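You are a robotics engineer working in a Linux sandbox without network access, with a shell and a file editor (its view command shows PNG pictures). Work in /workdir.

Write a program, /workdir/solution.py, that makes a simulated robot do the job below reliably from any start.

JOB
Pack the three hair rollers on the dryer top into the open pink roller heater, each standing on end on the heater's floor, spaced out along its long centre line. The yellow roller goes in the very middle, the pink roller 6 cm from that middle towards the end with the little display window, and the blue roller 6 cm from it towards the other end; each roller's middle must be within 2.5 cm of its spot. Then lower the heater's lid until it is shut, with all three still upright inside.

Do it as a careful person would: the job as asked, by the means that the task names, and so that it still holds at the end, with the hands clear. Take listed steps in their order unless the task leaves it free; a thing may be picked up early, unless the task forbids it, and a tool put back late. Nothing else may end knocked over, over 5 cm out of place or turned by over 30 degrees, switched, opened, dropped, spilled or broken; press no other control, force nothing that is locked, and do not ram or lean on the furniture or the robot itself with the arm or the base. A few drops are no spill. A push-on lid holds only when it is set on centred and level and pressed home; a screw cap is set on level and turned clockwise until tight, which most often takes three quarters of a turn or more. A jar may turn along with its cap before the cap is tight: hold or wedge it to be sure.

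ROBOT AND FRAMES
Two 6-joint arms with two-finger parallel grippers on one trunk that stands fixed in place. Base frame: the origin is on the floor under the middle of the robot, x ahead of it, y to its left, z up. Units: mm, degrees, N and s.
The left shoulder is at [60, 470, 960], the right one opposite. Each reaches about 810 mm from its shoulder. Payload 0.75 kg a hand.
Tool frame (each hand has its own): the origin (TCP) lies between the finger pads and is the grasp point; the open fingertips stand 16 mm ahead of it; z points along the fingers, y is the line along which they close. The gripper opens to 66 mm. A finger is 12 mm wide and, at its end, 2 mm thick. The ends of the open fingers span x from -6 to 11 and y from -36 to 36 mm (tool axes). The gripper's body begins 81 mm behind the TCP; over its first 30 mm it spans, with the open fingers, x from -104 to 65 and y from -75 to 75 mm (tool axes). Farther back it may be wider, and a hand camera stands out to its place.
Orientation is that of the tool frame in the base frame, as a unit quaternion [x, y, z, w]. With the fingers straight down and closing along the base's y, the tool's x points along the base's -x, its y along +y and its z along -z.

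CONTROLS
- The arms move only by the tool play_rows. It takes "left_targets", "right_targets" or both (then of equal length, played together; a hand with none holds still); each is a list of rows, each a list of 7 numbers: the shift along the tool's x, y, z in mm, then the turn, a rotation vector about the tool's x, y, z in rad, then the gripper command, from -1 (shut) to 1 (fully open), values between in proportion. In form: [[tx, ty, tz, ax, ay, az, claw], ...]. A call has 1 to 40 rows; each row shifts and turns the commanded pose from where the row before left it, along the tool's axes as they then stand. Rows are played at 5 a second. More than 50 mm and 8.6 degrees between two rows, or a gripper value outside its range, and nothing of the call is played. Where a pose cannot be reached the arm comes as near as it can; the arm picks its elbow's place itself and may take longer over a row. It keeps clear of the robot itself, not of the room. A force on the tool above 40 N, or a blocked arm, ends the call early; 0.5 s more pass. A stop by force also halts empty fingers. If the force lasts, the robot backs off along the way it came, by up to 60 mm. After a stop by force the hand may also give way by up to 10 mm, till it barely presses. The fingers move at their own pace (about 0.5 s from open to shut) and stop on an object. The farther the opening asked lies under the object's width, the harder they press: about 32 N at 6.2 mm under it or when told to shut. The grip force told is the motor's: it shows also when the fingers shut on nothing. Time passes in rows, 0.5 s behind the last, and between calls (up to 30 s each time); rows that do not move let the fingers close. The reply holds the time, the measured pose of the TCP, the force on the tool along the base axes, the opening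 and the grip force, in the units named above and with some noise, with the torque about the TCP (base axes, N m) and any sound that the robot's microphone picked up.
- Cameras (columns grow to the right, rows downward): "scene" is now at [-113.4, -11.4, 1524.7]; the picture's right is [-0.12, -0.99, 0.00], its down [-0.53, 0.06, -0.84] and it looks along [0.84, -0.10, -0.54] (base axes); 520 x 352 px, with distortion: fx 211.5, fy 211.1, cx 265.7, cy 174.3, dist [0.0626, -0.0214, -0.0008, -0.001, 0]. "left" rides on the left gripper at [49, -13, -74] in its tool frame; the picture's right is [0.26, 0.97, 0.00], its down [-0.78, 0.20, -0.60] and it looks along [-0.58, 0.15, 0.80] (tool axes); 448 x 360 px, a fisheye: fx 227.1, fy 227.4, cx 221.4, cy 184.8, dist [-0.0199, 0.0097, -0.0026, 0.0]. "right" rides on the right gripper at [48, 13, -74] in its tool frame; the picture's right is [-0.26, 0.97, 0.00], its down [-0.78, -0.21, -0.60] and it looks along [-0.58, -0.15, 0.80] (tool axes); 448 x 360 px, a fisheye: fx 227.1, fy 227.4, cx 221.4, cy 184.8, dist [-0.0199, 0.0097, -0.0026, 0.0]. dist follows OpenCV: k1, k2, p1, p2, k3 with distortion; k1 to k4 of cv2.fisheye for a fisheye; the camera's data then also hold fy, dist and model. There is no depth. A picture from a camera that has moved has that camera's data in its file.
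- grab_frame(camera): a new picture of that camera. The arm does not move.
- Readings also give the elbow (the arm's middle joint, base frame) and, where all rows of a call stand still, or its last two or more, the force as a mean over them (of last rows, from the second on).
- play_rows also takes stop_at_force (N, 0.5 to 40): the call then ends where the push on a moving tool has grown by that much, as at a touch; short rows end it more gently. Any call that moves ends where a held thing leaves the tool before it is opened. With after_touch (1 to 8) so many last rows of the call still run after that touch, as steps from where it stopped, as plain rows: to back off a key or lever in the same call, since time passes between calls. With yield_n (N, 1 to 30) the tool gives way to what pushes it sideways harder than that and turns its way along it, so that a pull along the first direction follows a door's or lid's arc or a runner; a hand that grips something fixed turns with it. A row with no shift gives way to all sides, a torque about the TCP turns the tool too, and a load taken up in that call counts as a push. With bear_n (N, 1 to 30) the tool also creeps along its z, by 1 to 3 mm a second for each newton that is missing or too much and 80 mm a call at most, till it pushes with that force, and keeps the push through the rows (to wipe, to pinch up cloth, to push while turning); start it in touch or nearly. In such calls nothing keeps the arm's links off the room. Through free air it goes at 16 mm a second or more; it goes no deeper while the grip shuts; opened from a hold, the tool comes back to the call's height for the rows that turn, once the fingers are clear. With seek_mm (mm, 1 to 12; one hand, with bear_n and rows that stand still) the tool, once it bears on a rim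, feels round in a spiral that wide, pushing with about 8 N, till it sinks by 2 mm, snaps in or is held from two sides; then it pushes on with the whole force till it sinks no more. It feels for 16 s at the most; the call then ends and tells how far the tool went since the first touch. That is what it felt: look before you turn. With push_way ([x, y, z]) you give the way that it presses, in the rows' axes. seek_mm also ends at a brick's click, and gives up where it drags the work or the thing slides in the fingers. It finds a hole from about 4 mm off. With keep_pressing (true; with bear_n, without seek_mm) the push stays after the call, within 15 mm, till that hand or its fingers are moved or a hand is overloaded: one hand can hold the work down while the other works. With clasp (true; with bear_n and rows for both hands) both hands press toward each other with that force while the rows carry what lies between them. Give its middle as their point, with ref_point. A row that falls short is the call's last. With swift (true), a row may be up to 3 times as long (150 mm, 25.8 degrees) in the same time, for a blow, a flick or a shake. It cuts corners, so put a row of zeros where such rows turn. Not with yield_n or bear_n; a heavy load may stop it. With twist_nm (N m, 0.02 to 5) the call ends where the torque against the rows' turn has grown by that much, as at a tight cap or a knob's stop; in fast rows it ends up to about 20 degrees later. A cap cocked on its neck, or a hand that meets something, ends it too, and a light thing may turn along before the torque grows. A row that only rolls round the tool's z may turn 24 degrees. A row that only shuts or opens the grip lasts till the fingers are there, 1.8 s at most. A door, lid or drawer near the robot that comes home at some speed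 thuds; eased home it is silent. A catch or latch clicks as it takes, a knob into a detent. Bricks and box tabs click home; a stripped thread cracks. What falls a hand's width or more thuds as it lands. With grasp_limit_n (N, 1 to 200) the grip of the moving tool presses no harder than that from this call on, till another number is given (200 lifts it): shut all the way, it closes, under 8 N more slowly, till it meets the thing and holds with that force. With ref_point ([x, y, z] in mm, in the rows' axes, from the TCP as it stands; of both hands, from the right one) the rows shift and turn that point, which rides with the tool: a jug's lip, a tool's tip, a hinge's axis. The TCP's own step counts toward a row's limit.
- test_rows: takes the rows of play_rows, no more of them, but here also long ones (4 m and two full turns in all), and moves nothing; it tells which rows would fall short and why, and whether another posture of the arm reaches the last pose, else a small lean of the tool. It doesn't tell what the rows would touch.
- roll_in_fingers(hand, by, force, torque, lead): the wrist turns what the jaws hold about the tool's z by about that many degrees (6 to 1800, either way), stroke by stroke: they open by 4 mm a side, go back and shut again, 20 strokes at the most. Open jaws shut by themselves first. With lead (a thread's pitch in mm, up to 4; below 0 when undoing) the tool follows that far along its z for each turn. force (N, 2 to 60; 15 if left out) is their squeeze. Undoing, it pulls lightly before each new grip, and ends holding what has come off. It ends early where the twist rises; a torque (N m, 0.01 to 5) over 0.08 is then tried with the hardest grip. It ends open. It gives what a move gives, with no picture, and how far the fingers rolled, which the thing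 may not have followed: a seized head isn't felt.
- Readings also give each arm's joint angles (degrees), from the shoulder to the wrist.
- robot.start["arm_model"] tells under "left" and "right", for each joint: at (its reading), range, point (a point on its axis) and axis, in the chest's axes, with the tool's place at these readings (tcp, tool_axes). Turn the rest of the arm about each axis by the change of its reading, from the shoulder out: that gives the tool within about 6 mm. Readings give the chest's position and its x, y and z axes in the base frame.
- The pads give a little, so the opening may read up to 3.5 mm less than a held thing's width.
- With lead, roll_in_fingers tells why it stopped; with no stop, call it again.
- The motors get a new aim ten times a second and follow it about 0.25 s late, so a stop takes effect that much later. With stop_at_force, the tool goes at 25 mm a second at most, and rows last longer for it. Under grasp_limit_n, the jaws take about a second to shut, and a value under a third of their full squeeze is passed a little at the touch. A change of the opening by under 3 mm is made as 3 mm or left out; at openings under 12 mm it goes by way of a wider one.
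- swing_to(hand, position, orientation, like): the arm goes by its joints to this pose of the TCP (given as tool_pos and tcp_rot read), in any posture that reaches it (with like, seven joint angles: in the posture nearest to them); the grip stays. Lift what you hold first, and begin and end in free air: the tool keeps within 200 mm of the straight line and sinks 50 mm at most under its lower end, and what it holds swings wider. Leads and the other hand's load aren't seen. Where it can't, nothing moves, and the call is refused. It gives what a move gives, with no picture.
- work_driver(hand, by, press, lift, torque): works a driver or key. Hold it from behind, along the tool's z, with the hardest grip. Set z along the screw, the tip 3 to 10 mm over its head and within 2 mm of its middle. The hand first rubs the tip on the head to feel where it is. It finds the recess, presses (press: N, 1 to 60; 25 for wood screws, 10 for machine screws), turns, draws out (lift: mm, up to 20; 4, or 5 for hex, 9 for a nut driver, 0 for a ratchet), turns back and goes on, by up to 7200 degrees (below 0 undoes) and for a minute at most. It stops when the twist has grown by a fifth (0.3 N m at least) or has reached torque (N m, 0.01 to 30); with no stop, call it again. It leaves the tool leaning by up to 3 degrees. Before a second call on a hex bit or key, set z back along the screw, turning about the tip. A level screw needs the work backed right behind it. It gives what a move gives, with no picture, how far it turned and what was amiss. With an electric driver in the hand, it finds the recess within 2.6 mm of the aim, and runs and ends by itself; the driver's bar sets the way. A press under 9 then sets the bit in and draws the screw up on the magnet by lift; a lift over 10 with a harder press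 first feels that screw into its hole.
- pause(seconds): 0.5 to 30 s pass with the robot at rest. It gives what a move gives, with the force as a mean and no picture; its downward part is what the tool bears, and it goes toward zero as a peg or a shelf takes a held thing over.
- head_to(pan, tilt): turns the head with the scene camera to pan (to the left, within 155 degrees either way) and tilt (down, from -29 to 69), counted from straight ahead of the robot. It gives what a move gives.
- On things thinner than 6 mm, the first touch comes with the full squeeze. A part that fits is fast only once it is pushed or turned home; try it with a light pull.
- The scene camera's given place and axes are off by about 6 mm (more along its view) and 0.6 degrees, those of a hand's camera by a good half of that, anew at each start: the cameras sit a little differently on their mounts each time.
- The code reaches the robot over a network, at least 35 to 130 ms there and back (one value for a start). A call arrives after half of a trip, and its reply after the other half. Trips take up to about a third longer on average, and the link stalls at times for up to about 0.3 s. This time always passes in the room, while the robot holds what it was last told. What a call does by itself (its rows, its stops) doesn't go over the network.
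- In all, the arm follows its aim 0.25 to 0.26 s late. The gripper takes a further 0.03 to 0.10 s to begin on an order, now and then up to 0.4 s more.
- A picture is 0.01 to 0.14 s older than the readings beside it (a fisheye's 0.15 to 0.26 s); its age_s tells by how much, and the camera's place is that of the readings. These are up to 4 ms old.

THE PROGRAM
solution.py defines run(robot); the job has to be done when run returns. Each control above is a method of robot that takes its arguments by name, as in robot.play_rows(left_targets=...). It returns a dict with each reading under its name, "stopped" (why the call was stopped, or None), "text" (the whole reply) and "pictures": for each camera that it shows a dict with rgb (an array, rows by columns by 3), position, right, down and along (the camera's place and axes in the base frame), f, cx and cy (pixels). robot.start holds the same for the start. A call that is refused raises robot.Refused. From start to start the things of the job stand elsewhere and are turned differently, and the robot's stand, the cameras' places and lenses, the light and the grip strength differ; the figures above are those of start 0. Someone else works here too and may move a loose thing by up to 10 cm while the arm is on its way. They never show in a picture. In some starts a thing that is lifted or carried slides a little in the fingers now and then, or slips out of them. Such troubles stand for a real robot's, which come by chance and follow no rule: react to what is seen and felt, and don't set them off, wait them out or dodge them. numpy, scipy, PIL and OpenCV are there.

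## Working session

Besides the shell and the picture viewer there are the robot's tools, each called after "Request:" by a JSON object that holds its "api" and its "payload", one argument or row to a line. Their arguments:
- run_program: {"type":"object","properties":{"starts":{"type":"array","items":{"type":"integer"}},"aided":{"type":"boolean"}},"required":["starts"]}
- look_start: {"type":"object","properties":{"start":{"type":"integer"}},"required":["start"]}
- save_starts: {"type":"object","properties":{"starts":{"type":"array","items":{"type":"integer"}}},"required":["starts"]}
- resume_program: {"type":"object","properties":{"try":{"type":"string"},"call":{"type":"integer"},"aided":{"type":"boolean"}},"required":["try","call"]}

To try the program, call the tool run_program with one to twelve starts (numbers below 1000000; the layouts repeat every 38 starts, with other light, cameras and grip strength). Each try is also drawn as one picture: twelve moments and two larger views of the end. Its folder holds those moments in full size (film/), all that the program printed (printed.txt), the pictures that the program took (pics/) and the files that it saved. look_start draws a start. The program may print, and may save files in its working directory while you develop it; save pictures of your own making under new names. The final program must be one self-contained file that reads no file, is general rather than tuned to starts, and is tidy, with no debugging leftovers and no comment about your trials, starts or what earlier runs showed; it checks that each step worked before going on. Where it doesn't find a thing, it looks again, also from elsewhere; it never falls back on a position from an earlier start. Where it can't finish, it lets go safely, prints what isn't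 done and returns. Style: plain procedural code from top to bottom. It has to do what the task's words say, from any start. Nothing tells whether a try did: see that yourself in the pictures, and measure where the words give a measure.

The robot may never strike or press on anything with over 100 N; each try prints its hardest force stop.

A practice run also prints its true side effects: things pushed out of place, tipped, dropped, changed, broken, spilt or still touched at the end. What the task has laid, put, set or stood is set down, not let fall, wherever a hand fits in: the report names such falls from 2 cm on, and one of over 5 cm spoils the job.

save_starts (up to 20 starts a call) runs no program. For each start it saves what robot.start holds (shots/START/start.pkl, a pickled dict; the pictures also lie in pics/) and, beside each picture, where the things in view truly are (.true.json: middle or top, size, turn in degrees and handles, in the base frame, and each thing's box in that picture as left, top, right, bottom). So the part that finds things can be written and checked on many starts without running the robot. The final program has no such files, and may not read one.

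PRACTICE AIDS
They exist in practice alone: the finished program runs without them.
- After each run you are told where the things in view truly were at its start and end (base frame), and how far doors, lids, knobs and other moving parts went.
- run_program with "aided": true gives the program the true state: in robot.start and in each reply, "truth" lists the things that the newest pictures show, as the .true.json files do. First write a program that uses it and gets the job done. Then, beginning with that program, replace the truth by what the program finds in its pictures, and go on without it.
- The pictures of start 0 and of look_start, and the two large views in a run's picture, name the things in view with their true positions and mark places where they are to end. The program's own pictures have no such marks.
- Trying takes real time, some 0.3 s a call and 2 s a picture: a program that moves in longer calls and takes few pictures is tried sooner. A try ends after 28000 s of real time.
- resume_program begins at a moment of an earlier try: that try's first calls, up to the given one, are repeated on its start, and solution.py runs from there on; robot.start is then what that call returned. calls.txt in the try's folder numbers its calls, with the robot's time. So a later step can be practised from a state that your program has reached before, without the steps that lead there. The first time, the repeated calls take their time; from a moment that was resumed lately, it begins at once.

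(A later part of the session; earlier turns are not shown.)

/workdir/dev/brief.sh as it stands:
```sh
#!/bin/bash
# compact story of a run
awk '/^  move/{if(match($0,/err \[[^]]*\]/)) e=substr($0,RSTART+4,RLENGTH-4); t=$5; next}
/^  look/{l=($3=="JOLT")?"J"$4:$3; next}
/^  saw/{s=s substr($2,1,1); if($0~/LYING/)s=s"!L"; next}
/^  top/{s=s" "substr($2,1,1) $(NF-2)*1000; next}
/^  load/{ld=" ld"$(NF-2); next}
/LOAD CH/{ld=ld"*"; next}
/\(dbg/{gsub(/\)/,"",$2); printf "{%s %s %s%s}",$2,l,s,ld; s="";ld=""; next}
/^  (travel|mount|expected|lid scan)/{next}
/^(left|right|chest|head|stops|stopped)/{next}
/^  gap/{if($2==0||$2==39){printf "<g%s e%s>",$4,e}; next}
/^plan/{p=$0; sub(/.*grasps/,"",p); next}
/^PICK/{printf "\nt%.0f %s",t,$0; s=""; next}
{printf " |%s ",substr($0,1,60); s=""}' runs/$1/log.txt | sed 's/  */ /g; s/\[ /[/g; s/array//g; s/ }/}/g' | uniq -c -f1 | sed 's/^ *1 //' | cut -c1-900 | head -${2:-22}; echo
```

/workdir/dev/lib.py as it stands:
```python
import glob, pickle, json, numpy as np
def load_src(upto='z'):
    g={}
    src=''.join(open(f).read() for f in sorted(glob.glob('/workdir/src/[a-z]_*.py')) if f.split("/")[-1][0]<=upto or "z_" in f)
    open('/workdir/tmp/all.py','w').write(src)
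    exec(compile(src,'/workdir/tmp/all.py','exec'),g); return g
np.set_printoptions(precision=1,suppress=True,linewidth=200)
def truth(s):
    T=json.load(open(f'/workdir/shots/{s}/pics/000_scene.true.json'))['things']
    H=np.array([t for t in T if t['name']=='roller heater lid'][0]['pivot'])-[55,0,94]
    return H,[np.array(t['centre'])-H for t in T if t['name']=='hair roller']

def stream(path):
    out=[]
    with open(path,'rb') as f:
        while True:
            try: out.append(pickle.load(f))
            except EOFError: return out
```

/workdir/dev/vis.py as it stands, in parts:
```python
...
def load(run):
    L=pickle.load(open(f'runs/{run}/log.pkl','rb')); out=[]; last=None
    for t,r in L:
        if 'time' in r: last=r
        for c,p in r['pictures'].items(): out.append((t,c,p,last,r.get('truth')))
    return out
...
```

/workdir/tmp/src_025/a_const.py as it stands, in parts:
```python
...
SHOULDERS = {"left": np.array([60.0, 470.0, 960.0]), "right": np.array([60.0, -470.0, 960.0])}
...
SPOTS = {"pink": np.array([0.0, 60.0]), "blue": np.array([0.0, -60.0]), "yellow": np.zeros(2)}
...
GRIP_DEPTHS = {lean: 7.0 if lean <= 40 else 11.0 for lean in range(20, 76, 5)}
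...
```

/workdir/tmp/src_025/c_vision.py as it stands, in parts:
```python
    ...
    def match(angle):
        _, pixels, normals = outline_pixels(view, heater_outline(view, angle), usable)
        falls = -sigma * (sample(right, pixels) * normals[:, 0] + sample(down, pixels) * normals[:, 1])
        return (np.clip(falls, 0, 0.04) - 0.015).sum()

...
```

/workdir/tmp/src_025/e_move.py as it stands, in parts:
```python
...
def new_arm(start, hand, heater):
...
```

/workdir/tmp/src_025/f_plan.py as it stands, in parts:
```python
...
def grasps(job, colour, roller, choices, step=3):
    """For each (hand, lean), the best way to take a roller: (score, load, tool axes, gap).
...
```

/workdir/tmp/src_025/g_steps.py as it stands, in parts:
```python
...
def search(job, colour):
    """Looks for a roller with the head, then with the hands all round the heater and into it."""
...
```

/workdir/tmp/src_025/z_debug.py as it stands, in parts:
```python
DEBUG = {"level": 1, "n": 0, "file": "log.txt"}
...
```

Request:
{"api": "run_program", "payload": {
  "starts": [124,125,126,127,128,129,130,131,132,133,134,135]
}}

```text
start 124: the program ran to its end; ended at 408 s after 147 calls; force stops 0; side effects: none; picture: runs/028_start124/film.png
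truly, at the start (base frame, mm): hair roller middle [506.0, 170.0, 945.0], turned 98.0 degrees; hair roller middle [639.0, -122.0, 945.0], turned -36.0 degrees; roller heater lid middle [556.0, 40.0, 1067.0], turned to 100.0 degrees (shut 0.0, open 100.0); lip balm middle [600.0, 220.0, 948.0], turned -90.0 degrees
truly, at the end (base frame, mm): hair roller middle [492.0, 90.0, 961.0], turned -170.0 degrees; roller heater top [490.0, 40.0, 931.0], turned -90.0 degrees; hair roller middle [491.0, 34.0, 961.0], turned 61.0 degrees; hair roller middle [499.0, -16.0, 961.0], turned 137.0 degrees; roller heater lid middle [486.0, 40.0, 1010.0], turned to -0.0 degrees (shut 0.0, open 100.0); roller heater start button middle [414.0, -35.0, 955.0], slid to -0.0 (shut 0.0, open 3.0); lip balm middle [600.0, 220.0, 948.0], turned -90.0 degrees
truly, parts that move: roller heater lid turns from 0 (shut) to 100 (open) degrees: 100 at the start, -0 to 100 on the way, -0 at the end; roller heater start button slides from 0 (shut) to 3 (open) mm: -0 at the start, -0 to -0 on the way, -0 at the end; dryer cycle dial turns from 0 (shut) to 240 (open) degrees: 0 at the start, 0 to 0 on the way, 0 at the end; dryer heat dial turns from 0 (shut) to 110 (open) degrees: 110 at the start, 110 to 110 on the way, 110 at the end; dryer lint screen slides from 0 (shut) to 200 (open) mm: -0 at the start, -0 to -0 on the way, -0 at the end; dryer start button slides from 0 (shut) to 3 (open) mm: -0 at the start, -0 to -0 on the way, -0 at the end; dryer door turns from 0 (shut) to 88 (open) degrees: -0 at the start, -0 to -0 on the way, -0 at the end
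The pink roller stands 10 mm from its spot.
The blue roller stands 9 mm from its spot.
The yellow roller stands 6 mm from its spot.
The lid is shut.

start 125: the program ran to its end; ended at 330 s after 129 calls; force stops 0; side effects: none; picture: runs/028_start125/film.png
truly, at the start (base frame, mm): hair roller middle [472.0, 173.0, 945.0], turned 170.0 degrees; hair roller middle [572.0, -126.0, 945.0], turned -79.0 degrees; hair roller middle [397.0, -106.0, 945.0], turned -86.0 degrees; roller heater lid middle [556.0, 40.0, 1067.0], turned to 100.0 degrees (shut 0.0, open 100.0); lip balm middle [600.0, 220.0, 948.0], turned -90.0 degrees
truly, at the end (base frame, mm): hair roller middle [497.0, 91.0, 961.0], turned -71.0 degrees; roller heater top [490.0, 40.0, 931.0], turned -90.0 degrees; hair roller middle [489.0, 35.0, 961.0], turned -19.0 degrees; hair roller middle [499.0, -15.0, 961.0], turned -70.0 degrees; roller heater lid middle [486.0, 40.0, 1010.0], turned to -0.0 degrees (shut 0.0, open 100.0); roller heater start button middle [414.0, -35.0, 955.0], slid to -0.0 (shut 0.0, open 3.0); lip balm middle [600.0, 220.0, 948.0], turned -90.0 degrees
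truly, parts that move: roller heater lid turns from 0 (shut) to 100 (open) degrees: 100 at the start, -0 to 100 on the way, -0 at the end; roller heater start button slides from 0 (shut) to 3 (open) mm: -0 at the start, -0 to -0 on the way, -0 at the end; dryer cycle dial turns from 0 (shut) to 240 (open) degrees: 0 at the start, 0 to 0 on the way, 0 at the end; dryer heat dial turns from 0 (shut) to 110 (open) degrees: 110 at the start, 110 to 110 on the way, 110 at the end; washer start button slides from 0 (shut) to 3 (open) mm: -0 at the start, -0 to -0 on the way, -0 at the end; dryer lint screen slides from 0 (shut) to 200 (open) mm: -0 at the start, -0 to -0 on the way, -0 at the end; dryer start button slides from 0 (shut) to 3 (open) mm: -0 at the start, -0 to -0 on the way, -0 at the end; dryer door turns from 0 (shut) to 88 (open) degrees: -0 at the start, -0 to -0 on the way, -0 at the end
The pink roller stands 12 mm from its spot.
The blue roller stands 9 mm from its spot.
The yellow roller stands 6 mm from its spot.
The lid is shut.

start 126: the program ran to its end; ended at 309 s after 111 calls; force stops 0; side effects: none; picture: runs/028_start126/film.png
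truly, at the start (base frame, mm): hair roller middle [526.0, 220.0, 945.0], turned 9.0 degrees; hair roller middle [597.0, -75.0, 945.0], turned 135.0 degrees; hair roller middle [372.0, -118.0, 945.0], turned -30.0 degrees; roller heater lid middle [556.0, 40.0, 1067.0], turned to 100.0 degrees (shut 0.0, open 100.0); lip balm middle [600.0, 220.0, 948.0], turned -90.0 degrees
truly, at the end (base frame, mm): roller heater lid middle [486.0, 40.0, 1010.0], turned to -0.0 degrees (shut 0.0, open 100.0); roller heater start button middle [414.0, -35.0, 955.0], slid to -0.0 (shut 0.0, open 3.0); lip balm middle [600.0, 220.0, 948.0], turned -90.0 degrees
truly, parts that move: roller heater lid turns from 0 (shut) to 100 (open) degrees: 100 at the start, -0 to 100 on the way, -0 at the end; roller heater start button slides from 0 (shut) to 3 (open) mm: -0 at the start, -0 to -0 on the way, -0 at the end; dryer cycle dial turns from 0 (shut) to 240 (open) degrees: 0 at the start, 0 to 0 on the way, 0 at the end; dryer heat dial turns from 0 (shut) to 110 (open) degrees: 110 at the start, 110 to 110 on the way, 110 at the end; washer start button slides from 0 (shut) to 3 (open) mm: -0 at the start, -0 to -0 on the way, -0 at the end; dryer lint screen slides from 0 (shut) to 200 (open) mm: -0 at the start, -0 to -0 on the way, -0 at the end; dryer door turns from 0 (shut) to 88 (open) degrees: -0 at the start, -0 to -0 on the way, -0 at the end; dryer start button slides from 0 (shut) to 3 (open) mm: -0 at the start, -0 to -0 on the way, -0 at the end
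The pink roller stands 8 mm from its spot.
The blue roller stands 13 mm from its spot.
The yellow roller stands 0 mm from its spot.
The lid is shut.

start 127: the program ran to its end; ended at 207 s after 84 calls; force stops 0; side effects: none; picture: runs/028_start127/film.png
truly, at the start (base frame, mm): hair roller middle [389.0, 35.0, 945.0], turned 24.0 degrees; hair roller middle [614.0, -278.0, 945.0], turned 169.0 degrees; hair roller middle [529.0, -264.0, 945.0], turned -158.0 degrees; roller heater lid middle [606.0, -110.0, 1067.0], turned to 100.0 degrees (shut 0.0, open 100.0); roller heater start button middle [464.0, -185.0, 955.0], slid to -0.0 (shut 0.0, open 3.0); washer lid middle [620.0, 602.0, 910.0], turned to -0.0 degrees (shut 0.0, open 100.0)
truly, at the end (base frame, mm): hair roller middle [546.0, -57.0, 961.0], turned -15.0 degrees; roller heater lid middle [536.0, -110.0, 1010.0], turned to -0.0 degrees (shut 0.0, open 100.0); roller heater start button middle [464.0, -185.0, 955.0], slid to -0.0 (shut 0.0, open 3.0); washer lid middle [620.0, 602.0, 910.0], turned to -0.0 degrees (shut 0.0, open 100.0)
truly, parts that move: roller heater lid turns from 0 (shut) to 100 (open) degrees: 100 at the start, -0 to 100 on the way, -0 at the end; roller heater start button slides from 0 (shut) to 3 (open) mm: -0 at the start, -0 to -0 on the way, -0 at the end; washer lid turns from 0 (shut) to 100 (open) degrees: -0 at the start, -0 to -0 on the way, -0 at the end; dryer heat dial turns from 0 (shut) to 110 (open) degrees: 110 at the start, 110 to 110 on the way, 110 at the end; dryer cycle dial turns from 0 (shut) to 240 (open) degrees: 0 at the start, 0 to 0 on the way, 0 at the end; dryer lint screen slides from 0 (shut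) to 200 (open) mm: -0 at the start, -0 to -0 on the way, -0 at the end; dryer start button slides from 0 (shut) to 3 (open) mm: -0 at the start, -0 to -0 on the way, -0 at the end
The pink roller stands 10 mm from its spot.
The blue roller stands 8 mm from its spot.
The yellow roller stands 0 mm from its spot.
The lid is shut.

start 128: the program ran to its end; ended at 255 s after 94 calls; force stops 0; side effects: none; picture: runs/028_start128/film.png
truly, at the start (base frame, mm): hair roller middle [399.0, 152.0, 945.0], turned -25.0 degrees; hair roller middle [585.0, -132.0, 945.0], turned 173.0 degrees; hair roller middle [431.0, -156.0, 945.0], turned -107.0 degrees; roller heater lid middle [556.0, -10.0, 1067.0], turned to 100.0 degrees (shut 0.0, open 100.0); washer lid middle [570.0, 702.0, 910.0], turned to -0.0 degrees (shut 0.0, open 100.0)
truly, at the end (base frame, mm): hair roller middle [492.0, 41.0, 961.0], turned 28.0 degrees; hair roller middle [490.0, -6.0, 961.0], turned 108.0 degrees; hair roller middle [490.0, -59.0, 961.0], turned -155.0 degrees; roller heater lid middle [486.0, -10.0, 1010.0], turned to -0.0 degrees (shut 0.0, open 100.0); roller heater start button middle [414.0, -85.0, 955.0], slid to -0.0 (shut 0.0, open 3.0); washer lid middle [570.0, 702.0, 910.0], turned to -0.0 degrees (shut 0.0, open 100.0)
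truly, parts that move: roller heater lid turns from 0 (shut) to 100 (open) degrees: 100 at the start, -0 to 100 on the way, -0 at the end; washer lid turns from 0 (shut) to 100 (open) degrees: -0 at the start, -0 to -0 on the way, -0 at the end; roller heater start button slides from 0 (shut) to 3 (open) mm: -0 at the start, -0 to -0 on the way, -0 at the end; dryer heat dial turns from 0 (shut) to 110 (open) degrees: 110 at the start, 110 to 110 on the way, 110 at the end; dryer cycle dial turns from 0 (shut) to 240 (open) degrees: 0 at the start, 0 to 0 on the way, 0 at the end; dryer lint screen slides from 0 (shut) to 200 (open) mm: -0 at the start, -0 to -0 on the way, -0 at the end; dryer start button slides from 0 (shut) to 3 (open) mm: -0 at the start, -0 to -0 on the way, -0 at the end
The pink roller stands 9 mm from its spot.
The blue roller stands 10 mm from its spot.
The yellow roller stands 4 mm from its spot.
The lid is shut.

start 129: the program ran to its end; ended at 224 s after 92 calls; force stops 0; side effects: none; picture: runs/028_start129/film.png
truly, at the start (base frame, mm): hair roller middle [385.0, 102.0, 945.0], turned -77.0 degrees; hair roller middle [659.0, -244.0, 945.0], turned -85.0 degrees; hair roller middle [477.0, -257.0, 945.0], turned -102.0 degrees; roller heater lid middle [606.0, -110.0, 1067.0], turned to 100.0 degrees (shut 0.0, open 100.0); roller heater start button middle [464.0, -185.0, 955.0], slid to -0.0 (shut 0.0, open 3.0); washer lid middle [620.0, 602.0, 910.0], turned to -0.0 degrees (shut 0.0, open 100.0)
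truly, at the end (base frame, mm): hair roller middle [545.0, -54.0, 961.0], turned -107.0 degrees; roller heater lid middle [536.0, -110.0, 1010.0], turned to -0.0 degrees (shut 0.0, open 100.0); roller heater start button middle [464.0, -185.0, 955.0], slid to -0.0 (shut 0.0, open 3.0); washer lid middle [620.0, 602.0, 910.0], turned to -0.0 degrees (shut 0.0, open 100.0)
truly, parts that move: roller heater lid turns from 0 (shut) to 100 (open) degrees: 100 at the start, -0 to 100 on the way, -0 at the end; roller heater start button slides from 0 (shut) to 3 (open) mm: -0 at the start, -0 to -0 on the way, -0 at the end; washer lid turns from 0 (shut) to 100 (open) degrees: -0 at the start, -0 to -0 on the way, -0 at the end; dryer heat dial turns from 0 (shut) to 110 (open) degrees: 110 at the start, 110 to 110 on the way, 110 at the end; dryer cycle dial turns from 0 (shut) to 240 (open) degrees: 0 at the start, 0 to 0 on the way, 0 at the end; dryer lint screen slides from 0 (shut) to 200 (open) mm: -0 at the start, -0 to -0 on the way, -0 at the end; dryer door turns from 0 (shut) to 88 (open) degrees: -0 at the start, -0 to -0 on the way, -0 at the end; dryer start button slides from 0 (shut) to 3 (open) mm: -0 at the start, -0 to -0 on the way, -0 at the end
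The pink roller stands 7 mm from its spot.
The blue roller stands 8 mm from its spot.
The yellow roller stands 3 mm from its spot.
The lid is shut.

start 130: the program ran to its end; ended at 529 s after 187 calls; force stops 0; side effects: none; picture: runs/028_start130/film.png
truly, at the start (base frame, mm): hair roller middle [353.0, 175.0, 945.0], turned -28.0 degrees; hair roller middle [537.0, -128.0, 945.0], turned 97.0 degrees; hair roller middle [407.0, -125.0, 945.0], turned 165.0 degrees; roller heater lid middle [556.0, 40.0, 1067.0], turned to 100.0 degrees (shut 0.0, open 100.0); lip balm middle [600.0, 220.0, 948.0], turned -90.0 degrees
truly, at the end (base frame, mm): roller heater lid middle [486.0, 40.0, 1010.0], turned to -0.0 degrees (shut 0.0, open 100.0); roller heater start button middle [414.0, -35.0, 955.0], slid to -0.0 (shut 0.0, open 3.0); lip balm middle [600.0, 220.0, 948.0], turned -90.0 degrees
truly, parts that move: roller heater lid turns from 0 (shut) to 100 (open) degrees: 100 at the start, -0 to 100 on the way, -0 at the end; roller heater start button slides from 0 (shut) to 3 (open) mm: -0 at the start, -0 to -0 on the way, -0 at the end; dryer heat dial turns from 0 (shut) to 110 (open) degrees: 110 at the start, 110 to 110 on the way, 110 at the end; dryer cycle dial turns from 0 (shut) to 240 (open) degrees: 0 at the start, 0 to 0 on the way, 0 at the end; dryer lint screen slides from 0 (shut) to 200 (open) mm: -0 at the start, -0 to -0 on the way, -0 at the end; dryer start button slides from 0 (shut) to 3 (open) mm: -0 at the start, -0 to -0 on the way, -0 at the end; dryer door turns from 0 (shut) to 88 (open) degrees: -0 at the start, -0 to -0 on the way, -0 at the end; washer start button slides from 0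 (shut) to 3 (open) mm: -0 at the start, -0 to -0 on the way, -0 at the end
Not every roller is seen on its spot under the lid, so the lid is opened again.
The pink roller stands 8 mm from its spot.
The blue roller stands 7 mm from its spot.
The yellow roller stands 6 mm from its spot.
The lid is shut.

start 131: the program ran to its end; ended at 287 s after 119 calls; force stops 0; side effects: none; picture: runs/028_start131/film.png
truly, at the start (base frame, mm): hair roller middle [539.0, 94.0, 945.0], turned -126.0 degrees; hair roller middle [657.0, -308.0, 945.0], turned 65.0 degrees; hair roller middle [505.0, -247.0, 945.0], turned 131.0 degrees; roller heater lid middle [606.0, -110.0, 1067.0], turned to 100.0 degrees (shut 0.0, open 100.0); roller heater start button middle [464.0, -185.0, 955.0], slid to -0.0 (shut 0.0, open 3.0); washer lid middle [620.0, 602.0, 910.0], turned to -0.0 degrees (shut 0.0, open 100.0)
truly, at the end (base frame, mm): hair roller middle [546.0, -58.0, 961.0], turned -152.0 degrees; roller heater lid middle [536.0, -110.0, 1010.0], turned to -0.0 degrees (shut 0.0, open 100.0); roller heater start button middle [464.0, -185.0, 955.0], slid to -0.0 (shut 0.0, open 3.0); washer lid middle [620.0, 602.0, 910.0], turned to -0.0 degrees (shut 0.0, open 100.0)
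truly, parts that move: roller heater lid turns from 0 (shut) to 100 (open) degrees: 100 at the start, -0 to 100 on the way, -0 at the end; roller heater start button slides from 0 (shut) to 3 (open) mm: -0 at the start, -0 to -0 on the way, -0 at the end; washer lid turns from 0 (shut) to 100 (open) degrees: -0 at the start, -0 to -0 on the way, -0 at the end; dryer cycle dial turns from 0 (shut) to 240 (open) degrees: 0 at the start, 0 to 0 on the way, 0 at the end; washer start button slides from 0 (shut) to 3 (open) mm: -0 at the start, -0 to -0 on the way, -0 at the end; dryer heat dial turns from 0 (shut) to 110 (open) degrees: 110 at the start, 110 to 110 on the way, 110 at the end; dryer lint screen slides from 0 (shut) to 200 (open) mm: -0 at the start, -0 to -0 on the way, -0 at the end; dryer start button slides from 0 (shut) to 3 (open) mm: -0 at the start, -0 to -0 on the way, -0 at the end
The pink roller stands 9 mm from its spot.
The blue roller stands 8 mm from its spot.
The yellow roller stands 2 mm from its spot.
The lid is shut.

start 132: the program ran to its end; ended at 233 s after 97 calls; force stops 6, the hardest at 40 N; side effects: none; picture: runs/028_start132/film.png
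truly, at the start (base frame, mm): hair roller middle [469.0, 60.0, 945.0], turned 58.0 degrees; hair roller middle [544.0, -318.0, 945.0], turned 131.0 degrees; hair roller middle [463.0, -258.0, 945.0], turned -91.0 degrees; roller heater lid middle [606.0, -110.0, 1067.0], turned to 100.0 degrees (shut 0.0, open 100.0); roller heater start button middle [464.0, -185.0, 955.0], slid to -0.0 (shut 0.0, open 3.0); washer lid middle [620.0, 602.0, 910.0], turned to -0.0 degrees (shut 0.0, open 100.0)
truly, at the end (base frame, mm): hair roller middle [546.0, -56.0, 961.0], turned 6.0 degrees; roller heater lid middle [536.0, -110.0, 1010.0], turned to -0.0 degrees (shut 0.0, open 100.0); roller heater start button middle [464.0, -185.0, 955.0], slid to -0.0 (shut 0.0, open 3.0); washer lid middle [620.0, 602.0, 910.0], turned to -0.0 degrees (shut 0.0, open 100.0)
truly, parts that move: roller heater lid turns from 0 (shut) to 100 (open) degrees: 100 at the start, -0 to 100 on the way, -0 at the end; roller heater start button slides from 0 (shut) to 3 (open) mm: -0 at the start, -0 to -0 on the way, -0 at the end; washer lid turns from 0 (shut) to 100 (open) degrees: -0 at the start, -0 to -0 on the way, -0 at the end; dryer heat dial turns from 0 (shut) to 110 (open) degrees: 110 at the start, 110 to 110 on the way, 110 at the end; dryer cycle dial turns from 0 (shut) to 240 (open) degrees: 0 at the start, 0 to 0 on the way, 0 at the end; dryer lint screen slides from 0 (shut) to 200 (open) mm: -0 at the start, -0 to -0 on the way, -0 at the end; dryer start button slides from 0 (shut) to 3 (open) mm: -0 at the start, -0 to -0 on the way, -0 at the end
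The pink roller stands 6 mm from its spot.
The blue roller stands 8 mm from its spot.
The yellow roller stands 2 mm from its spot.
The lid is shut.

start 133: the program ran to its end; ended at 393 s after 149 calls; force stops 0; side effects: none; picture: runs/028_start133/film.png
truly, at the start (base frame, mm): hair roller middle [532.0, 176.0, 945.0], turned 112.0 degrees; hair roller middle [602.0, -60.0, 945.0], turned -134.0 degrees; hair roller middle [399.0, -155.0, 945.0], turned -72.0 degrees; roller heater lid middle [556.0, 40.0, 1067.0], turned to 100.0 degrees (shut 0.0, open 100.0); lip balm middle [600.0, 220.0, 948.0], turned -90.0 degrees
truly, at the end (base frame, mm): hair roller middle [491.0, 92.0, 961.0], turned -128.0 degrees; roller heater top [490.0, 40.0, 931.0], turned -90.0 degrees; hair roller middle [491.0, 35.0, 961.0], turned 151.0 degrees; hair roller middle [499.0, -17.0, 961.0], turned -24.0 degrees; roller heater lid middle [486.0, 40.0, 1010.0], turned to -0.0 degrees (shut 0.0, open 100.0); roller heater start button middle [414.0, -35.0, 955.0], slid to -0.0 (shut 0.0, open 3.0); lip balm middle [600.0, 220.0, 948.0], turned -90.0 degrees
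truly, parts that move: roller heater lid turns from 0 (shut) to 100 (open) degrees: 100 at the start, -0 to 100 on the way, -0 at the end; roller heater start button slides from 0 (shut) to 3 (open) mm: -0 at the start, -0 to -0 on the way, -0 at the end; dryer cycle dial turns from 0 (shut) to 240 (open) degrees: 0 at the start, 0 to 0 on the way, 0 at the end; dryer heat dial turns from 0 (shut) to 110 (open) degrees: 110 at the start, 110 to 110 on the way, 110 at the end; washer start button slides from 0 (shut) to 3 (open) mm: -0 at the start, -0 to -0 on the way, -0 at the end; dryer lint screen slides from 0 (shut) to 200 (open) mm: -0 at the start, -0 to -0 on the way, -0 at the end; dryer door turns from 0 (shut) to 88 (open) degrees: -0 at the start, -0 to -0 on the way, -0 at the end; dryer start button slides from 0 (shut) to 3 (open) mm: -0 at the start, -0 to -0 on the way, -0 at the end
The pink roller stands 8 mm from its spot.
The blue roller stands 11 mm from its spot.
The yellow roller stands 4 mm from its spot.
The lid is shut.

start 134: the program ran to its end; ended at 234 s after 92 calls; force stops 0; side effects: none; picture: runs/028_start134/film.png
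truly, at the start (base frame, mm): hair roller middle [363.0, 4.0, 945.0], turned -12.0 degrees; roller heater top [490.0, -160.0, 931.0], turned -90.0 degrees; hair roller middle [666.0, -233.0, 945.0], turned -17.0 degrees; hair roller middle [505.0, -334.0, 945.0], turned -142.0 degrees; roller heater lid middle [556.0, -160.0, 1067.0], turned to 100.0 degrees (shut 0.0, open 100.0); roller heater start button middle [414.0, -235.0, 955.0], slid to -0.0 (shut 0.0, open 3.0); washer lid middle [570.0, 552.0, 910.0], turned to -0.0 degrees (shut 0.0, open 100.0); roller heater middle [470.0, -160.0, 959.0], turned -90.0 degrees
truly, at the end (base frame, mm): hair roller middle [492.0, -107.0, 961.0], turned -47.0 degrees; roller heater top [490.0, -160.0, 931.0], turned -90.0 degrees; roller heater lid middle [486.0, -160.0, 1010.0], turned to -0.0 degrees (shut 0.0, open 100.0); roller heater start button middle [414.0, -235.0, 955.0], slid to -0.0 (shut 0.0, open 3.0); washer lid middle [570.0, 552.0, 910.0], turned to -0.0 degrees (shut 0.0, open 100.0); roller heater middle [470.0, -160.0, 959.0], turned -90.0 degrees
truly, parts that move: roller heater lid turns from 0 (shut) to 100 (open) degrees: 100 at the start, -0 to 100 on the way, -0 at the end; roller heater start button slides from 0 (shut) to 3 (open) mm: -0 at the start, -0 to -0 on the way, -0 at the end; washer lid turns from 0 (shut) to 100 (open) degrees: -0 at the start, -0 to -0 on the way, -0 at the end; dryer lint screen slides from 0 (shut) to 200 (open) mm: -0 at the start, -0 to -0 on the way, -0 at the end; dryer heat dial turns from 0 (shut) to 110 (open) degrees: 110 at the start, 110 to 110 on the way, 110 at the end; dryer start button slides from 0 (shut) to 3 (open) mm: -0 at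 the start, -0 to -0 on the way, -0 at the end; dryer cycle dial turns from 0 (shut) to 240 (open) degrees: 0 at the start, 0 to 0 on the way, 0 at the end
The pink roller stands 6 mm from its spot.
The blue roller stands 8 mm from its spot.
The yellow roller stands 2 mm from its spot.
The lid is shut.

start 135: the program ran to its end; ended at 309 s after 116 calls; force stops 0; side effects: none; picture: runs/028_start135/film.png
truly, at the start (base frame, mm): hair roller middle [374.0, 129.0, 945.0], turned -130.0 degrees; hair roller middle [410.0, -182.0, 945.0], turned -172.0 degrees; roller heater lid middle [556.0, -10.0, 1067.0], turned to 100.0 degrees (shut 0.0, open 100.0); washer lid middle [570.0, 702.0, 910.0], turned to -0.0 degrees (shut 0.0, open 100.0); roller heater start button middle [414.0, -85.0, 955.0], slid to -0.0 (shut 0.0, open 3.0)
truly, at the end (base frame, mm): roller heater lid middle [486.0, -10.0, 1010.0], turned to -0.0 degrees (shut 0.0, open 100.0); roller heater start button middle [414.0, -85.0, 955.0], slid to -0.0 (shut 0.0, open 3.0); washer lid middle [570.0, 702.0, 910.0], turned to -0.0 degrees (shut 0.0, open 100.0)
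truly, parts that move: roller heater lid turns from 0 (shut) to 100 (open) degrees: 100 at the start, -0 to 100 on the way, -0 at the end; washer lid turns from 0 (shut) to 100 (open) degrees: -0 at the start, -0 to -0 on the way, -0 at the end; roller heater start button slides from 0 (shut) to 3 (open) mm: -0 at the start, -0 to -0 on the way, -0 at the end; dryer heat dial turns from 0 (shut) to 110 (open) degrees: 110 at the start, 110 to 110 on the way, 110 at the end; dryer cycle dial turns from 0 (shut) to 240 (open) degrees: 0 at the start, 0 to 0 on the way, 0 at the end; dryer lint screen slides from 0 (shut) to 200 (open) mm: -0 at the start, -0 to -0 on the way, -0 at the end; dryer start button slides from 0 (shut) to 3 (open) mm: -0 at the start, -0 to -0 on the way, -0 at the end
The pink roller stands 8 mm from its spot.
The blue roller stands 8 mm from its spot.
The yellow roller stands 2 mm from its spot.
The lid is shut.
```

```bash
cd /workdir && cat src/c_vision.py
```

```text
# ---------------------------------------------------------------- pictures

def view_of(picture):
    """A camera: its lens, its place and, as columns, the picture's right, down and along."""
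    axes = np.array([picture["right"], picture["down"], picture["along"]], float).T
    return {"lens": picture, "at": np.array(picture["position"], float), "axes": axes}


def placed(view, origin, axes):
    """The same camera when the frame it is given in stands at origin with these axes."""
    return {"lens": view["lens"], "at": origin + axes @ view["at"], "axes": axes @ view["axes"]}


def project(view, points):
    lens, k = view["lens"], view["lens"]["dist"]
    c = (points - view["at"]) @ view["axes"]
    if lens["model"] == "fisheye":
        radius = np.hypot(c[:, 0], c[:, 1]) + 1e-9
        t = np.arctan2(radius, c[:, 2])
        flat = c[:, :2] * (t * np.polyval([k[3], k[2], k[1], k[0], 1], t * t) / radius)[:, None]
    else:
        a, b = np.clip(c[:, :2] / np.maximum(c[:, 2:], 1e-6), -1.6, 1.6).T
        r2 = a * a + b * b
        scale = np.polyval([k[4], k[1], k[0], 1], r2)
        flat = np.c_[a * scale + 2 * k[2] * a * b + k[3] * (r2 + 2 * a * a),
                     b * scale + k[2] * (r2 + 2 * b * b) + 2 * k[3] * a * b]
    return flat * [lens["f"], lens["fy"]] + [lens["cx"], lens["cy"]]


def pixel_rays(view):
    """The direction in which each pixel looks."""
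    lens, k = view["lens"], view["lens"]["dist"]
    rows, columns = np.indices(lens["rgb"].shape[:2])
    x, y = (columns - lens["cx"]) / lens["f"], (rows - lens["cy"]) / lens["fy"]
    if lens["model"] == "fisheye":
        t = radius = np.hypot(x, y) + 1e-9
        for _ in range(5):
            t = radius / np.polyval([k[3], k[2], k[1], k[0], 1], t * t)
        rays = np.dstack([x * np.sin(t) / radius, y * np.sin(t) / radius, np.cos(t)])
    else:
        a, b = x, y
        for _ in range(6):
            r2 = a * a + b * b
            scale = np.polyval([k[4], k[1], k[0], 1], r2)
            a, b = ((x - 2 * k[2] * a * b - k[3] * (r2 + 2 * a * a)) / scale,
                    (y - k[2] * (r2 + 2 * b * b) - 2 * k[3] * a * b) / scale)
        rays = unit(np.dstack([a, b, np.ones_like(a)]))
    return rays @ view["axes"].T


def at_height(eye, rays, z):
    return eye + rays * ((z - eye[2]) / np.minimum(rays[..., 2:], -1e-3))


def ray_hits(eye, rays, box):
    """In lengths of each ray, how far it goes before it enters the box (inf if never)."""
    origin, axes, low, high = box
    start, way = (eye - origin) @ axes, rays @ axes + 1e-12
    a, b = (low - start) / way, (high - start) / way
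    enter, leave = np.minimum(a, b).max(-1), np.maximum(a, b).min(-1)
    return np.where((enter < leave) & (leave > 0), enter, np.inf)


def sample(image, pixels):
    return map_coordinates(image, [pixels[..., 1], pixels[..., 0]], output=float, order=1)


def blur(image, sigma):
    return cv2.GaussianBlur(image.astype(np.float32), (0, 0), sigma)


def grow(mask, size):
    return cv2.dilate(mask.astype(np.uint8), np.ones((size, size), np.uint8)) > 0


def white_of(pixels):
    """The commonest colour among bright pixels, or None if there are too few."""
    pixels = pixels[(pixels.max(1) < 250) & (pixels.min(1) > 70)].astype(float)
    if len(pixels) < 2000:
        return None
    chroma = np.log(pixels[:, [0, 2]] / pixels[:, [1]])
    mode = np.median(chroma, axis=0)
    for width in (0.1, 0.06, 0.04, 0.04):
        mode = np.average(chroma, 0, np.exp(-((chroma - mode) ** 2).sum(1) / (2 * width ** 2)) + 1e-12)
    return np.exp([mode[0], 0, mode[1]])


def tint_of(image):
    return (image[..., [0, 2]] - image[..., [1]]) / (image.max(2, keepdims=True) + 3)


def tint_masks(image):
    """For each roller the pixels of its colour, out to where its tint has fallen by half."""
    smooth, masks = blur(image, 0.9), {}
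    tint, top = tint_of(smooth), smooth.max(2)
    for colour, (typical, spread, weights) in TINTS.items():
        strength = tint @ weights
        core = (np.linalg.norm(tint - typical, axis=2) < spread) & (strength > 0.62) & (top > 30)
        core = cv2.morphologyEx(core.astype(np.uint8), cv2.MORPH_OPEN, np.ones((3, 3), np.uint8))
        vivid = strength * top * (grow(core, 5) & (strength > 0.52))
        inner = vivid > np.maximum(0.5 * cv2.dilate(vivid, np.ones((9, 9), np.uint8)), 32)
        masks[colour] = (vivid > 0) & ~grow(~grow(inner, 7), 7)
    return masks


def pinkness(image):
    return np.clip(image @ [1, -1.5, 0.5] / (blur(image[..., 1], 4) + 15), -0.08, 0.35)


def blobs(mask, least):
    """The mask's largest patches."""
    count, labels, stats, _ = cv2.connectedComponentsWithStats(grow(mask, 3).astype(np.uint8))
    order = sorted(range(1, count), key=lambda k: -stats[k, cv2.CC_STAT_AREA])
    return [patch for patch in (mask & (labels == k) for k in order[:3]) if patch.sum() >= least]


def finger_mask(camera, gap):
    mask = np.zeros(camera["lens"]["rgb"].shape[:2], np.uint8)
    for side in (-1, 1):
        pixels = project(camera, finger_points(round(gap)) * [1, side, 1])
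        cv2.fillConvexPoly(mask, cv2.convexHull(pixels.round().astype(np.int32)), 1)
    return mask > 0


@lru_cache(maxsize=None)
def heater_edges(lid):
    """Rows along the heater's edges: point, direction, both faces' normals, rounding, box."""
    rows = []
    for index, (origin, axes, low, high) in enumerate(heater_boxes(lid)):
        for k, a, b in product(range(3), (-1, 1), (-1, 1)):
            i, j = [other for other in range(3) if other != k]
            rounding = (10.6 if k == 2 else 2.3 if b > 0 else 3.8, 6.4, 1.0, 1.0)[index]
            for along in np.arange(low[k] + 7, high[k] - 6, 7.0):
                point = np.zeros(3)
                point[k] = along
                point[i] = (high if a > 0 else low)[i] - a * rounding
                point[j] = (high if b > 0 else low)[j] - b * rounding
                rows.append(np.r_[origin + axes @ point, axes[:, k], a * axes[:, i], b * axes[:, j], rounding, index])
    for (along, across, k), side in product(((X, Y, 0), (Y, X, 1)), (-1, 1)):
        for step in np.arange(3 - DISPLAY_HALF[k], DISPLAY_HALF[k] - 2, 5.8):
            point = DISPLAY + step * along + side * DISPLAY_HALF[1 - k] * across
            rows.append(np.r_[point, along, -side * across, -side * across, 0, -1])
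    for angle in range(0, 360, 24):
        outward, along, _ = spin(Z, angle).T
        rows.append(np.r_[BUTTON + BUTTON_RADIUS * outward, along, -outward, -outward, 0, -1])
    return np.array(rows)


def heater_outline(view, lid):
    """Points where pink meets something else in this view, with their tangents and outward ways."""
    edges, eye = heater_edges(lid), view["at"]
    points, tangents, first, second = (edges[:, k:k + 3] for k in (0, 3, 6, 9))
    rounding, owner = edges[:, 12:13], edges[:, 13]
    sight = unit(points - eye)
    outward = unit(np.cross(tangents, sight))
    outward *= np.sign((outward * (first + second)).sum(1, keepdims=True))
    points = points + rounding * outward
    shown = np.where(owner >= 0, (sight * first).sum(1) * (sight * second).sum(1) < 0, sight[:, 2] < -0.3)
    beside = points + outward * 4 * np.linalg.norm(points - eye, axis=1, keepdims=True) / view["lens"]["f"]
    for index, box in enumerate(heater_boxes(lid)):
        unhidden = ray_hits(eye, points - eye, box) > 0.97
        against_room = np.isinf(ray_hits(eye, beside - eye, box))
        shown &= np.where(owner >= 0, (owner == index) | (unhidden & against_room), unhidden | (index == 1))
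    return points[shown], tangents[shown], outward[shown]


def finger_outline(view, gap):
    """The same for the two straight edges of each finger that stand against the room."""
    points, tangents, outward = [], [], []
    for side, (tip, root) in product((-1, 1), (((8, 3.3, 14), (16, 20.5, -26)), ((-2.7, 0.3, 14), (-16.9, 4.2, -26)))):
        tip, root, core = (np.array([tip, root, (-2, 10, -20)]) + Y * gap / 2) * [1, side, 1]
        normal = unit(np.cross(root - tip, tip - view["at"]))
        points += list(np.linspace(tip, root, 13)[1:])
        tangents += [unit(root - tip)] * 12
        outward += [normal * np.sign(normal @ (tip - core))] * 12
    return np.array(points), np.array(tangents), np.array(outward)


def outline_pixels(view, outline, usable):
    """The outline's points that fall on usable pixels, those pixels and their outward normals."""
    points, tangents, outward = outline
    pixels = project(view, points)
    normals = unit((project(view, points + tangents) - pixels)[:, ::-1] * [-1, 1])
    normals *= np.sign((normals * (project(view, points + outward) - pixels)).sum(1, keepdims=True))
    keep = sample(usable, pixels) > 0.9
    return points[keep], pixels[keep], normals[keep]


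def nearest_edges(image, usable, pixels, normals, reach):
    """Along each normal, the place where the image falls most steeply, and how clear that is."""
    steps = np.arange(-reach - 1, reach + 1.01, 0.5)
    line = pixels[:, None] + normals[:, None] * steps[:, None]
    sideways = (normals[:, ::-1] * [-2, 2])[:, None]
    profile = sum(sample(image, line + k * sideways) for k in (-1, 0, 1)) / 3
    known = sample(usable, line) > 0.9
    fall = (profile[:, :-4] - profile[:, 4:]) * (known[:, :-4] & known[:, 4:])
    steps = steps[2:-2]
    best = np.clip(np.argmax(fall * np.exp(-0.5 * (steps / reach) ** 2), axis=1), 1, len(steps) - 2)
    a, b, c = (fall[np.arange(len(best)), best + k] for k in (-1, 0, 1))
    shift = steps[best] + 0.5 * np.clip(0.5 * (a - c) / np.minimum(a - 2 * b + c, -1e-6), -1, 1)
    return pixels + normals * shift[:, None], np.clip((b - 0.015) / 0.05, 0, 1)


def pixel_slopes(view_at, state, points):
    """How the points' pixels change with each number of the state."""
    here = project(view_at(state), points)
    return np.stack([(project(view_at(state + step), points) - here) / 0.01
                     for step in 0.01 * np.eye(len(state))], axis=-1)


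def rough_fit(image, usable, view_at, outline_of, state, doubt):
    """Searches the ways in which the state is most in doubt for the best match of the outline."""
    view = view_at(state)
    points, pixels, normals = outline_pixels(view, outline_of(view), usable)
    root = np.linalg.cholesky(doubt)
    slopes = pixel_slopes(view_at, state, points) @ root
    _, sizes, ways = np.linalg.svd(slopes.reshape(-1, len(state)), full_matrices=False)
    counts = np.minimum(np.round(0.7 * sizes / np.sqrt(len(points))), 14)[:4].astype(int)
    counts[2:] = np.minimum(counts[2:], 3)
    grid = np.array(list(product(*[np.arange(-n, n + 1) * 2.5 / (n + 0.5) for n in counts])))
    tries = grid @ ways[:len(counts)]
    smooth = blur(image * usable, 2.5) / (blur(usable, 2.5) + 1e-3)
    down, right = np.gradient(smooth) * usable
    moved = pixels + np.einsum("pij,tj->tpi", slopes, tries)
    falls = -(sample(right, moved) * normals[:, 0] + sample(down, moved) * normals[:, 1])
    best = np.argmax(np.clip(falls, -0.01, 0.025).mean(1) - 0.0002 * (grid ** 2).sum(1))
    return state + root @ tries[best], smooth


def fit_outline(image, usable, view_at, outline_of, state, doubt):
    """Refines a state till its outline lies on the image's edges.

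    Returns the state, its covariance, how many points lie on an edge and how many are in view.
    """
    usable = usable.astype(np.float32)
    if len(outline_pixels(view_at(state), outline_of(view_at(state)), usable)[0]) < 20:
        return state, doubt, 0, 0
    fitted, smooth = rough_fit(image, usable, view_at, outline_of, state, doubt)
    sharp, prior = blur(image, 0.8), np.linalg.inv(doubt)
    for reach, spread in ((12, 5), (9, 3.5), (7, 2.5), (5, 1.8), (4, 1.3), (3, 1), (3, 0.8)):
        view = view_at(fitted)
        points, pixels, normals = outline_pixels(view, outline_of(view), usable)
        if len(points) < 12:
            return state, doubt, 0, 0
        targets, weights = nearest_edges(smooth if reach > 8 else sharp, usable, pixels, normals, reach)
        slopes = np.einsum("pij,pi->pj", pixel_slopes(view_at, fitted, points), normals)
        for _ in range(3):
            misses = ((project(view_at(fitted), points) - targets) * normals).sum(1)
            trust = weights / (1 + (misses / spread) ** 2) ** 2 / (2 * spread) ** 2
            covariance = np.linalg.inv(prior + slopes.T @ (slopes * trust[:, None]))
            fitted = fitted - covariance @ (slopes.T @ (trust * misses) + prior @ (fitted - state))
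    return fitted, covariance, int(((weights > 0.3) & (np.abs(misses) < 1.5)).sum()), len(points)


def fit_lid(image, usable, view, sigma):
    """The lid's angle at which the heater's outline lies best on the image's edges."""
    usable = usable.astype(np.float32)
    down, right = np.gradient(blur(image * usable, sigma) / (blur(usable, sigma) + 1e-3)) * usable

    def match(angle):
        _, pixels, normals = outline_pixels(view, heater_outline(view, angle), usable)
        falls = -sigma * (sample(right, pixels) * normals[:, 0] + sample(down, pixels) * normals[:, 1])
        return (np.clip(falls, 0, 0.04) - 0.015).sum()

    note("  lid scan", *["%d:%.2f" % (a, match(a)) for a in (0, 2, 4, 6, 8, 10, 12, 15, 20, 40, 70, 100)])  #DBG
    return max(range(LID_OPEN + 3), key=match)


def fit_roller(view, rays, hidden, screens, centre, axis, doubt):
    """Fits a roller's hull to the rays of a patch's border, starting from a centre and an axis.

    doubt holds the freedom of the centre and of the axis' turn along each of the frame's axes. Where
    the hull is hidden or behind one of the screens, the patch only has to stay inside it. Returns
    the roller, the miss in pixels, the share of the outline that was seen and the centre's doubt.
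    """
    eye, focal, doubt = view["at"], view["lens"]["f"], np.array(doubt, float)
    frame = swing(Z, unit(rays.mean(0)))
    angles = np.linspace(0, 2 * np.pi, 32, endpoint=False)
    ways = np.array([np.cos(angles), np.sin(angles)])

    def extents(directions):
        local = directions @ frame
        return focal * local[:, :2] / np.maximum(local[:, 2:], 1e-3) @ ways

    def roller(change):
        return centre + change[:3] * doubt[:3], spin(change[3:] * doubt[3:], 1) @ axis

    def misses(change):
        beyond = extents(roller_rims(*roller(change)) - eye).max(0) - measured
        return np.where(seen, beyond, np.minimum(beyond, 0))

    measured, change = extents(rays).max(0) + 0.3, np.zeros(6)
    for spread in (3.0, 1.0, 0.7):
        rims = roller_rims(*roller(change))
        corners = rims[extents(rims - eye).argmax(0)]
        seen = sample(1.0 - hidden, project(view, corners)) > 0.9
        for box in screens:
            seen &= ray_hits(eye, corners - eye, box) > 1
        fit = least_squares(lambda c: np.r_[np.arcsinh(misses(c) / spread), c], change, method="lm", max_nfev=150)
        change = fit.x
    miss = np.sqrt((misses(change) @ misses(change) + change @ change) / max(seen.sum(), 1))
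    vague = np.sqrt(np.diag(np.linalg.inv(fit.jac.T @ fit.jac))[:3] @ doubt[:3] ** 2)
    return roller(change), miss, seen.mean(), vague
```

```bash
cd /workdir && bash dev/brief.sh 028_start130 | tail -n 4 | cut -c1-700; grep "STOPPED" runs/028_start132/log.txt | sed 's/the force on the tool passed its limit a\?//; s/STOPPED stopped in/STOP/' | cut -c1-140; grep -c "NO ROUTE" runs/02[5-8]_*/log.txt | grep -v ":0"; cat runs/02[5-8]_*/printed.txt | grep -v "from its spot\|lid is shut" | sort | uniq -c | sort -rn | head
```

```text
t121 PICK yellow right 30 [0.4 0.3 -0.9] 50 [47.6 -168.6 29.5] e0{17 75/82 y}{18 0/0 y}<g30.5 e[-0. 0.3 0.4]>{19 21/21 bp ld0.36} |setting -0.2 (([-145., -170., 0.]), 50, 0) {20 21/21 ld0.20}{21 21/21 ld0.16}<g39.4 e[1.5 1. 2.7]>{22 68/73 by}
t171 PICK yellow left 35 [0.2 -0.5 -0.8] 50 [-143.1 -167.5 29.3] e0{23 54/58 by}{24 28/32 y}<g29.7 e[-0.1 0. 0.3]>{25 43/47 ld0.29} |setting 5.5 (([0., -4., 16.]), 0, 0) {26 79/79 bp ld0.27}{27 22/24 bp ld0.40}<g39.4 e[1.7 0.3 3.8]>{28 106/106 bpy}{29 134/149 bpy}{30 99/110 bpy} | LID 8 {31 133/143}<g0.0 e[0.7 0.1 0.4]> | pressed, short by 1.0 | LID 1 {32 132/137}{33 79/80 p16.8 b11.9 y20.3}{34 104/110 p20.2 b17.8 y22.3}{35 90/90 p12.9 b16.5 y19.4}{36 67/70 p16.9 b6.2 y24.3}<g0.0 e[-0. -0.2 0.7]> | LID 28 {37 76/100}{38 148/172} | LID 99 {39 101/123}
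t385 PICK yellow left 25 [0.4 0. -0.9] 37 [-20. 16. 46.] e0{40 102/102 bpy}{41 78/82 y}<g30.0 e[-0.9 -0.8 0.7]>{42 65/65 bp ld0.20} |setting 5.3 (([0., -4., 16.]), -10, 3) {43 56/56 bp ld0.19}{44 20/20 p ld0.28}<g39.7 e[-0.2 -0.5 2.3]>{45 99/99 bpy}{46 136/149 bpy}{47 96/108 bpy} | LID 8 {48 129/142}<g0.0 e[0.1 -0.2 0. ]> | pressed, short by 1.9 | LID 1 {49 125/137}{50 79/79 p15 b12.4 y23.3}

STOP row 15 (right hand): 48.5 [ 46.   55.1  26.5 -18.8  72.1  41. ] [-4.7, -6.3, -4.1]
STOP row 15 (right hand): 128.5 [ 43.8  55.6  21.1 -19.3  87.6  55.1] [-16.2, -15.9, -11.1]
STOP row 5 (right hand):  130.0 [ 43.8  55.3  21.4 -19.8  87.4  54.8] [-7.4, -7.9, -6.1]
STOP row 6 (right hand):  131.7 [ 43.6  55.1  23.1 -19.4  86.   55. ] [-5.3, -6.4, -5.2]
STOP row 5 (right hand):  133.2 [ 43.6  54.8  23.8 -19.6  85.5  55.5] [-0.6, -1.1, -0.1]
STOP row 4 (right hand):  134.5 [ 43.6  54.6  24.7 -19.6  84.9  55.5] [6.8, 5.5, 3.5]
      3 packed True
      3 Not every roller is seen on its spot under the lid, so the lid is opened again.
      1 yellow 2.3 [-24.   13.8] -> True [0.9 0.1]
      1 yellow 1.9 [-26.5  -0.3] -> True [2.2 6.1]
      1 yellow -0.4 [-21.  -13.9] -> True [-0.7 -2.8]
      1 pink 2.8 [-24.8  51.6] -> True [ 0.6 50.9]
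      1 pink -0.5 [-26.8  51.6] -> True [-0.4 50.3]
      1 cannot yellow (-27, 0) -1.722312423644403
      1 cannot yellow (-27, 0) -1.4737017820335163
      1 cannot yellow (-25, 14) -1.7549435678423728
```

```bash
cd /workdir && python3 - <<'EOF'
import glob,re
import numpy as np
# margins of the decisions over the recent runs
lids=[];short=[];tops=[];gaps=[];rel=[]
for f in sorted(glob.glob('runs/02[5-8]_*/log.txt')):
    if '026' in f: continue
    L=open(f).read().splitlines(); pressed=False
    for i,l in enumerate(L):
        if 'pressed, short' in l: short.append(float(l.split()[-1])); pressed=True
        if l.startswith('  LID') and pressed: lids.append((int(l.split()[1]),f[5:17])); pressed=False
        m=re.match(r'  top (\w+) .* ([\d.]+) next ([-\d.]+)',l)
        if m: tops.append((float(m[2]),float(m[3]),m[1],f[5:17]))
        m=re.match(r'  gap 39 ->',l)
        if m:
            k=i-1
            while not L[k].startswith('  move'): k-=1
            e=re.search(r'err \[([^\]]*)\]',L[k])[1].split(); rel.append((float(e[2]),f[5:17],L[i-1][:7]))
print(np.bincount([a for a,_ in lids]),[x for x in lids if x[0]>=3]); print('short',np.percentile(short,[0,10,50,90,100]))
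print(sorted(tops)[:8]); print(sorted(tops,key=lambda t:t[0]-t[1])[:6]); print(sorted(rel)[:4],sorted(rel)[-6:])
EOF
```

```text
[ 4 31  4] []
short [-2.6  -0.46  1.4   3.04  4.9 ]
[(0.0062, 0.0034, 'blue', '028_start130'), (0.0106, 0.0058, 'pink', '028_start132'), (0.0113, 0.0029, 'pink', '027_start119'), (0.0114, 0.0061, 'pink', '025_start110'), (0.0119, 0.0025, 'blue', '028_start130'), (0.0124, 0.0039, 'blue', '028_start130'), (0.0128, 0.0023, 'pink', '027_start118'), (0.0129, 0.0038, 'pink', '028_start130')]
[(0.0062, 0.0034, 'blue', '028_start130'), (0.0106, 0.0058, 'pink', '028_start132'), (0.0114, 0.0061, 'pink', '025_start110'), (0.0144, 0.0065, 'pink', '028_start128'), (0.0113, 0.0029, 'pink', '027_start119'), (0.013, 0.0045, 'blue', '025_start107')]
[(-2.4, '028_start130', '  move '), (-1.0, '025_start101', '  move '), (-0.4, '027_start122', 'STOPPED'), (-0.2, '025_start106', '  move ')] [(4.5, '025_start110', '  move '), (4.6, '028_start124', '  move '), (4.7, '025_start102', '  move '), (4.7, '028_start124', '  move '), (4.9, '027_start118', '  move '), (5.3, '027_start120', '  move ')]
```

```bash
cd /workdir && cat > dev/t36.py <<'EOF'
# grasps for a roller shifted 30 mm in the tub
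import sys,time; sys.path.insert(0,'dev')
from lib import *; g=load_src('f'); globals().update(g)
DEBUG.update(file=None,dir='tmp/',level=0)
for s in map(int,sys.argv[1:]):
    d=pickle.load(open(f'shots/{s}/start.pkl','rb')); H,Rs=truth(s); print(H)
    for col in SPOTS:
        out=[]
        for ang in range(0,360,22):
            R={'pink':(3,52),'blue':(3,-52),'yellow':(2,0)}; c=np.array(R[col])+29*np.array([np.cos(np.radians(ang)),np.sin(np.radians(ang))]); c=np.clip(c,[-34,-79],[34,79]); R[col]=c
            if min(np.linalg.norm(c-np.array(v)) for k,v in R.items() if k!=col)<31.5: continue
            job={'arms':{h:new_arm(d,h,np.r_[H,0]) for h in SHOULDERS},'rollers':{k:(np.r_[v,46.],Z) for k,v in R.items()},'vague':{},'lid':100,'room':(np.zeros(3),np.eye(3))}
            o=grasps(job,col,job['rollers'][col],product(SHOULDERS,GRIP_DEPTHS))
            out.append('(%d,%d):'%tuple(c)+('%.0f'%max(v[0] for v in o.values()) if o else 'NONE'))
        print(' ',col[0],' '.join(out),flush=True)
EOF
export OMP_NUM_THREADS=1; (python3 dev/t36.py 0 14 > tmp/a.txt &  python3 dev/t36.py 3 20 > tmp/b.txt; wait); cat tmp/a.txt tmp/b.txt
```

```text
Still running in the background as job /tmp/bash_jobs.1000/2fbc741324e9 (pid 6118).
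```

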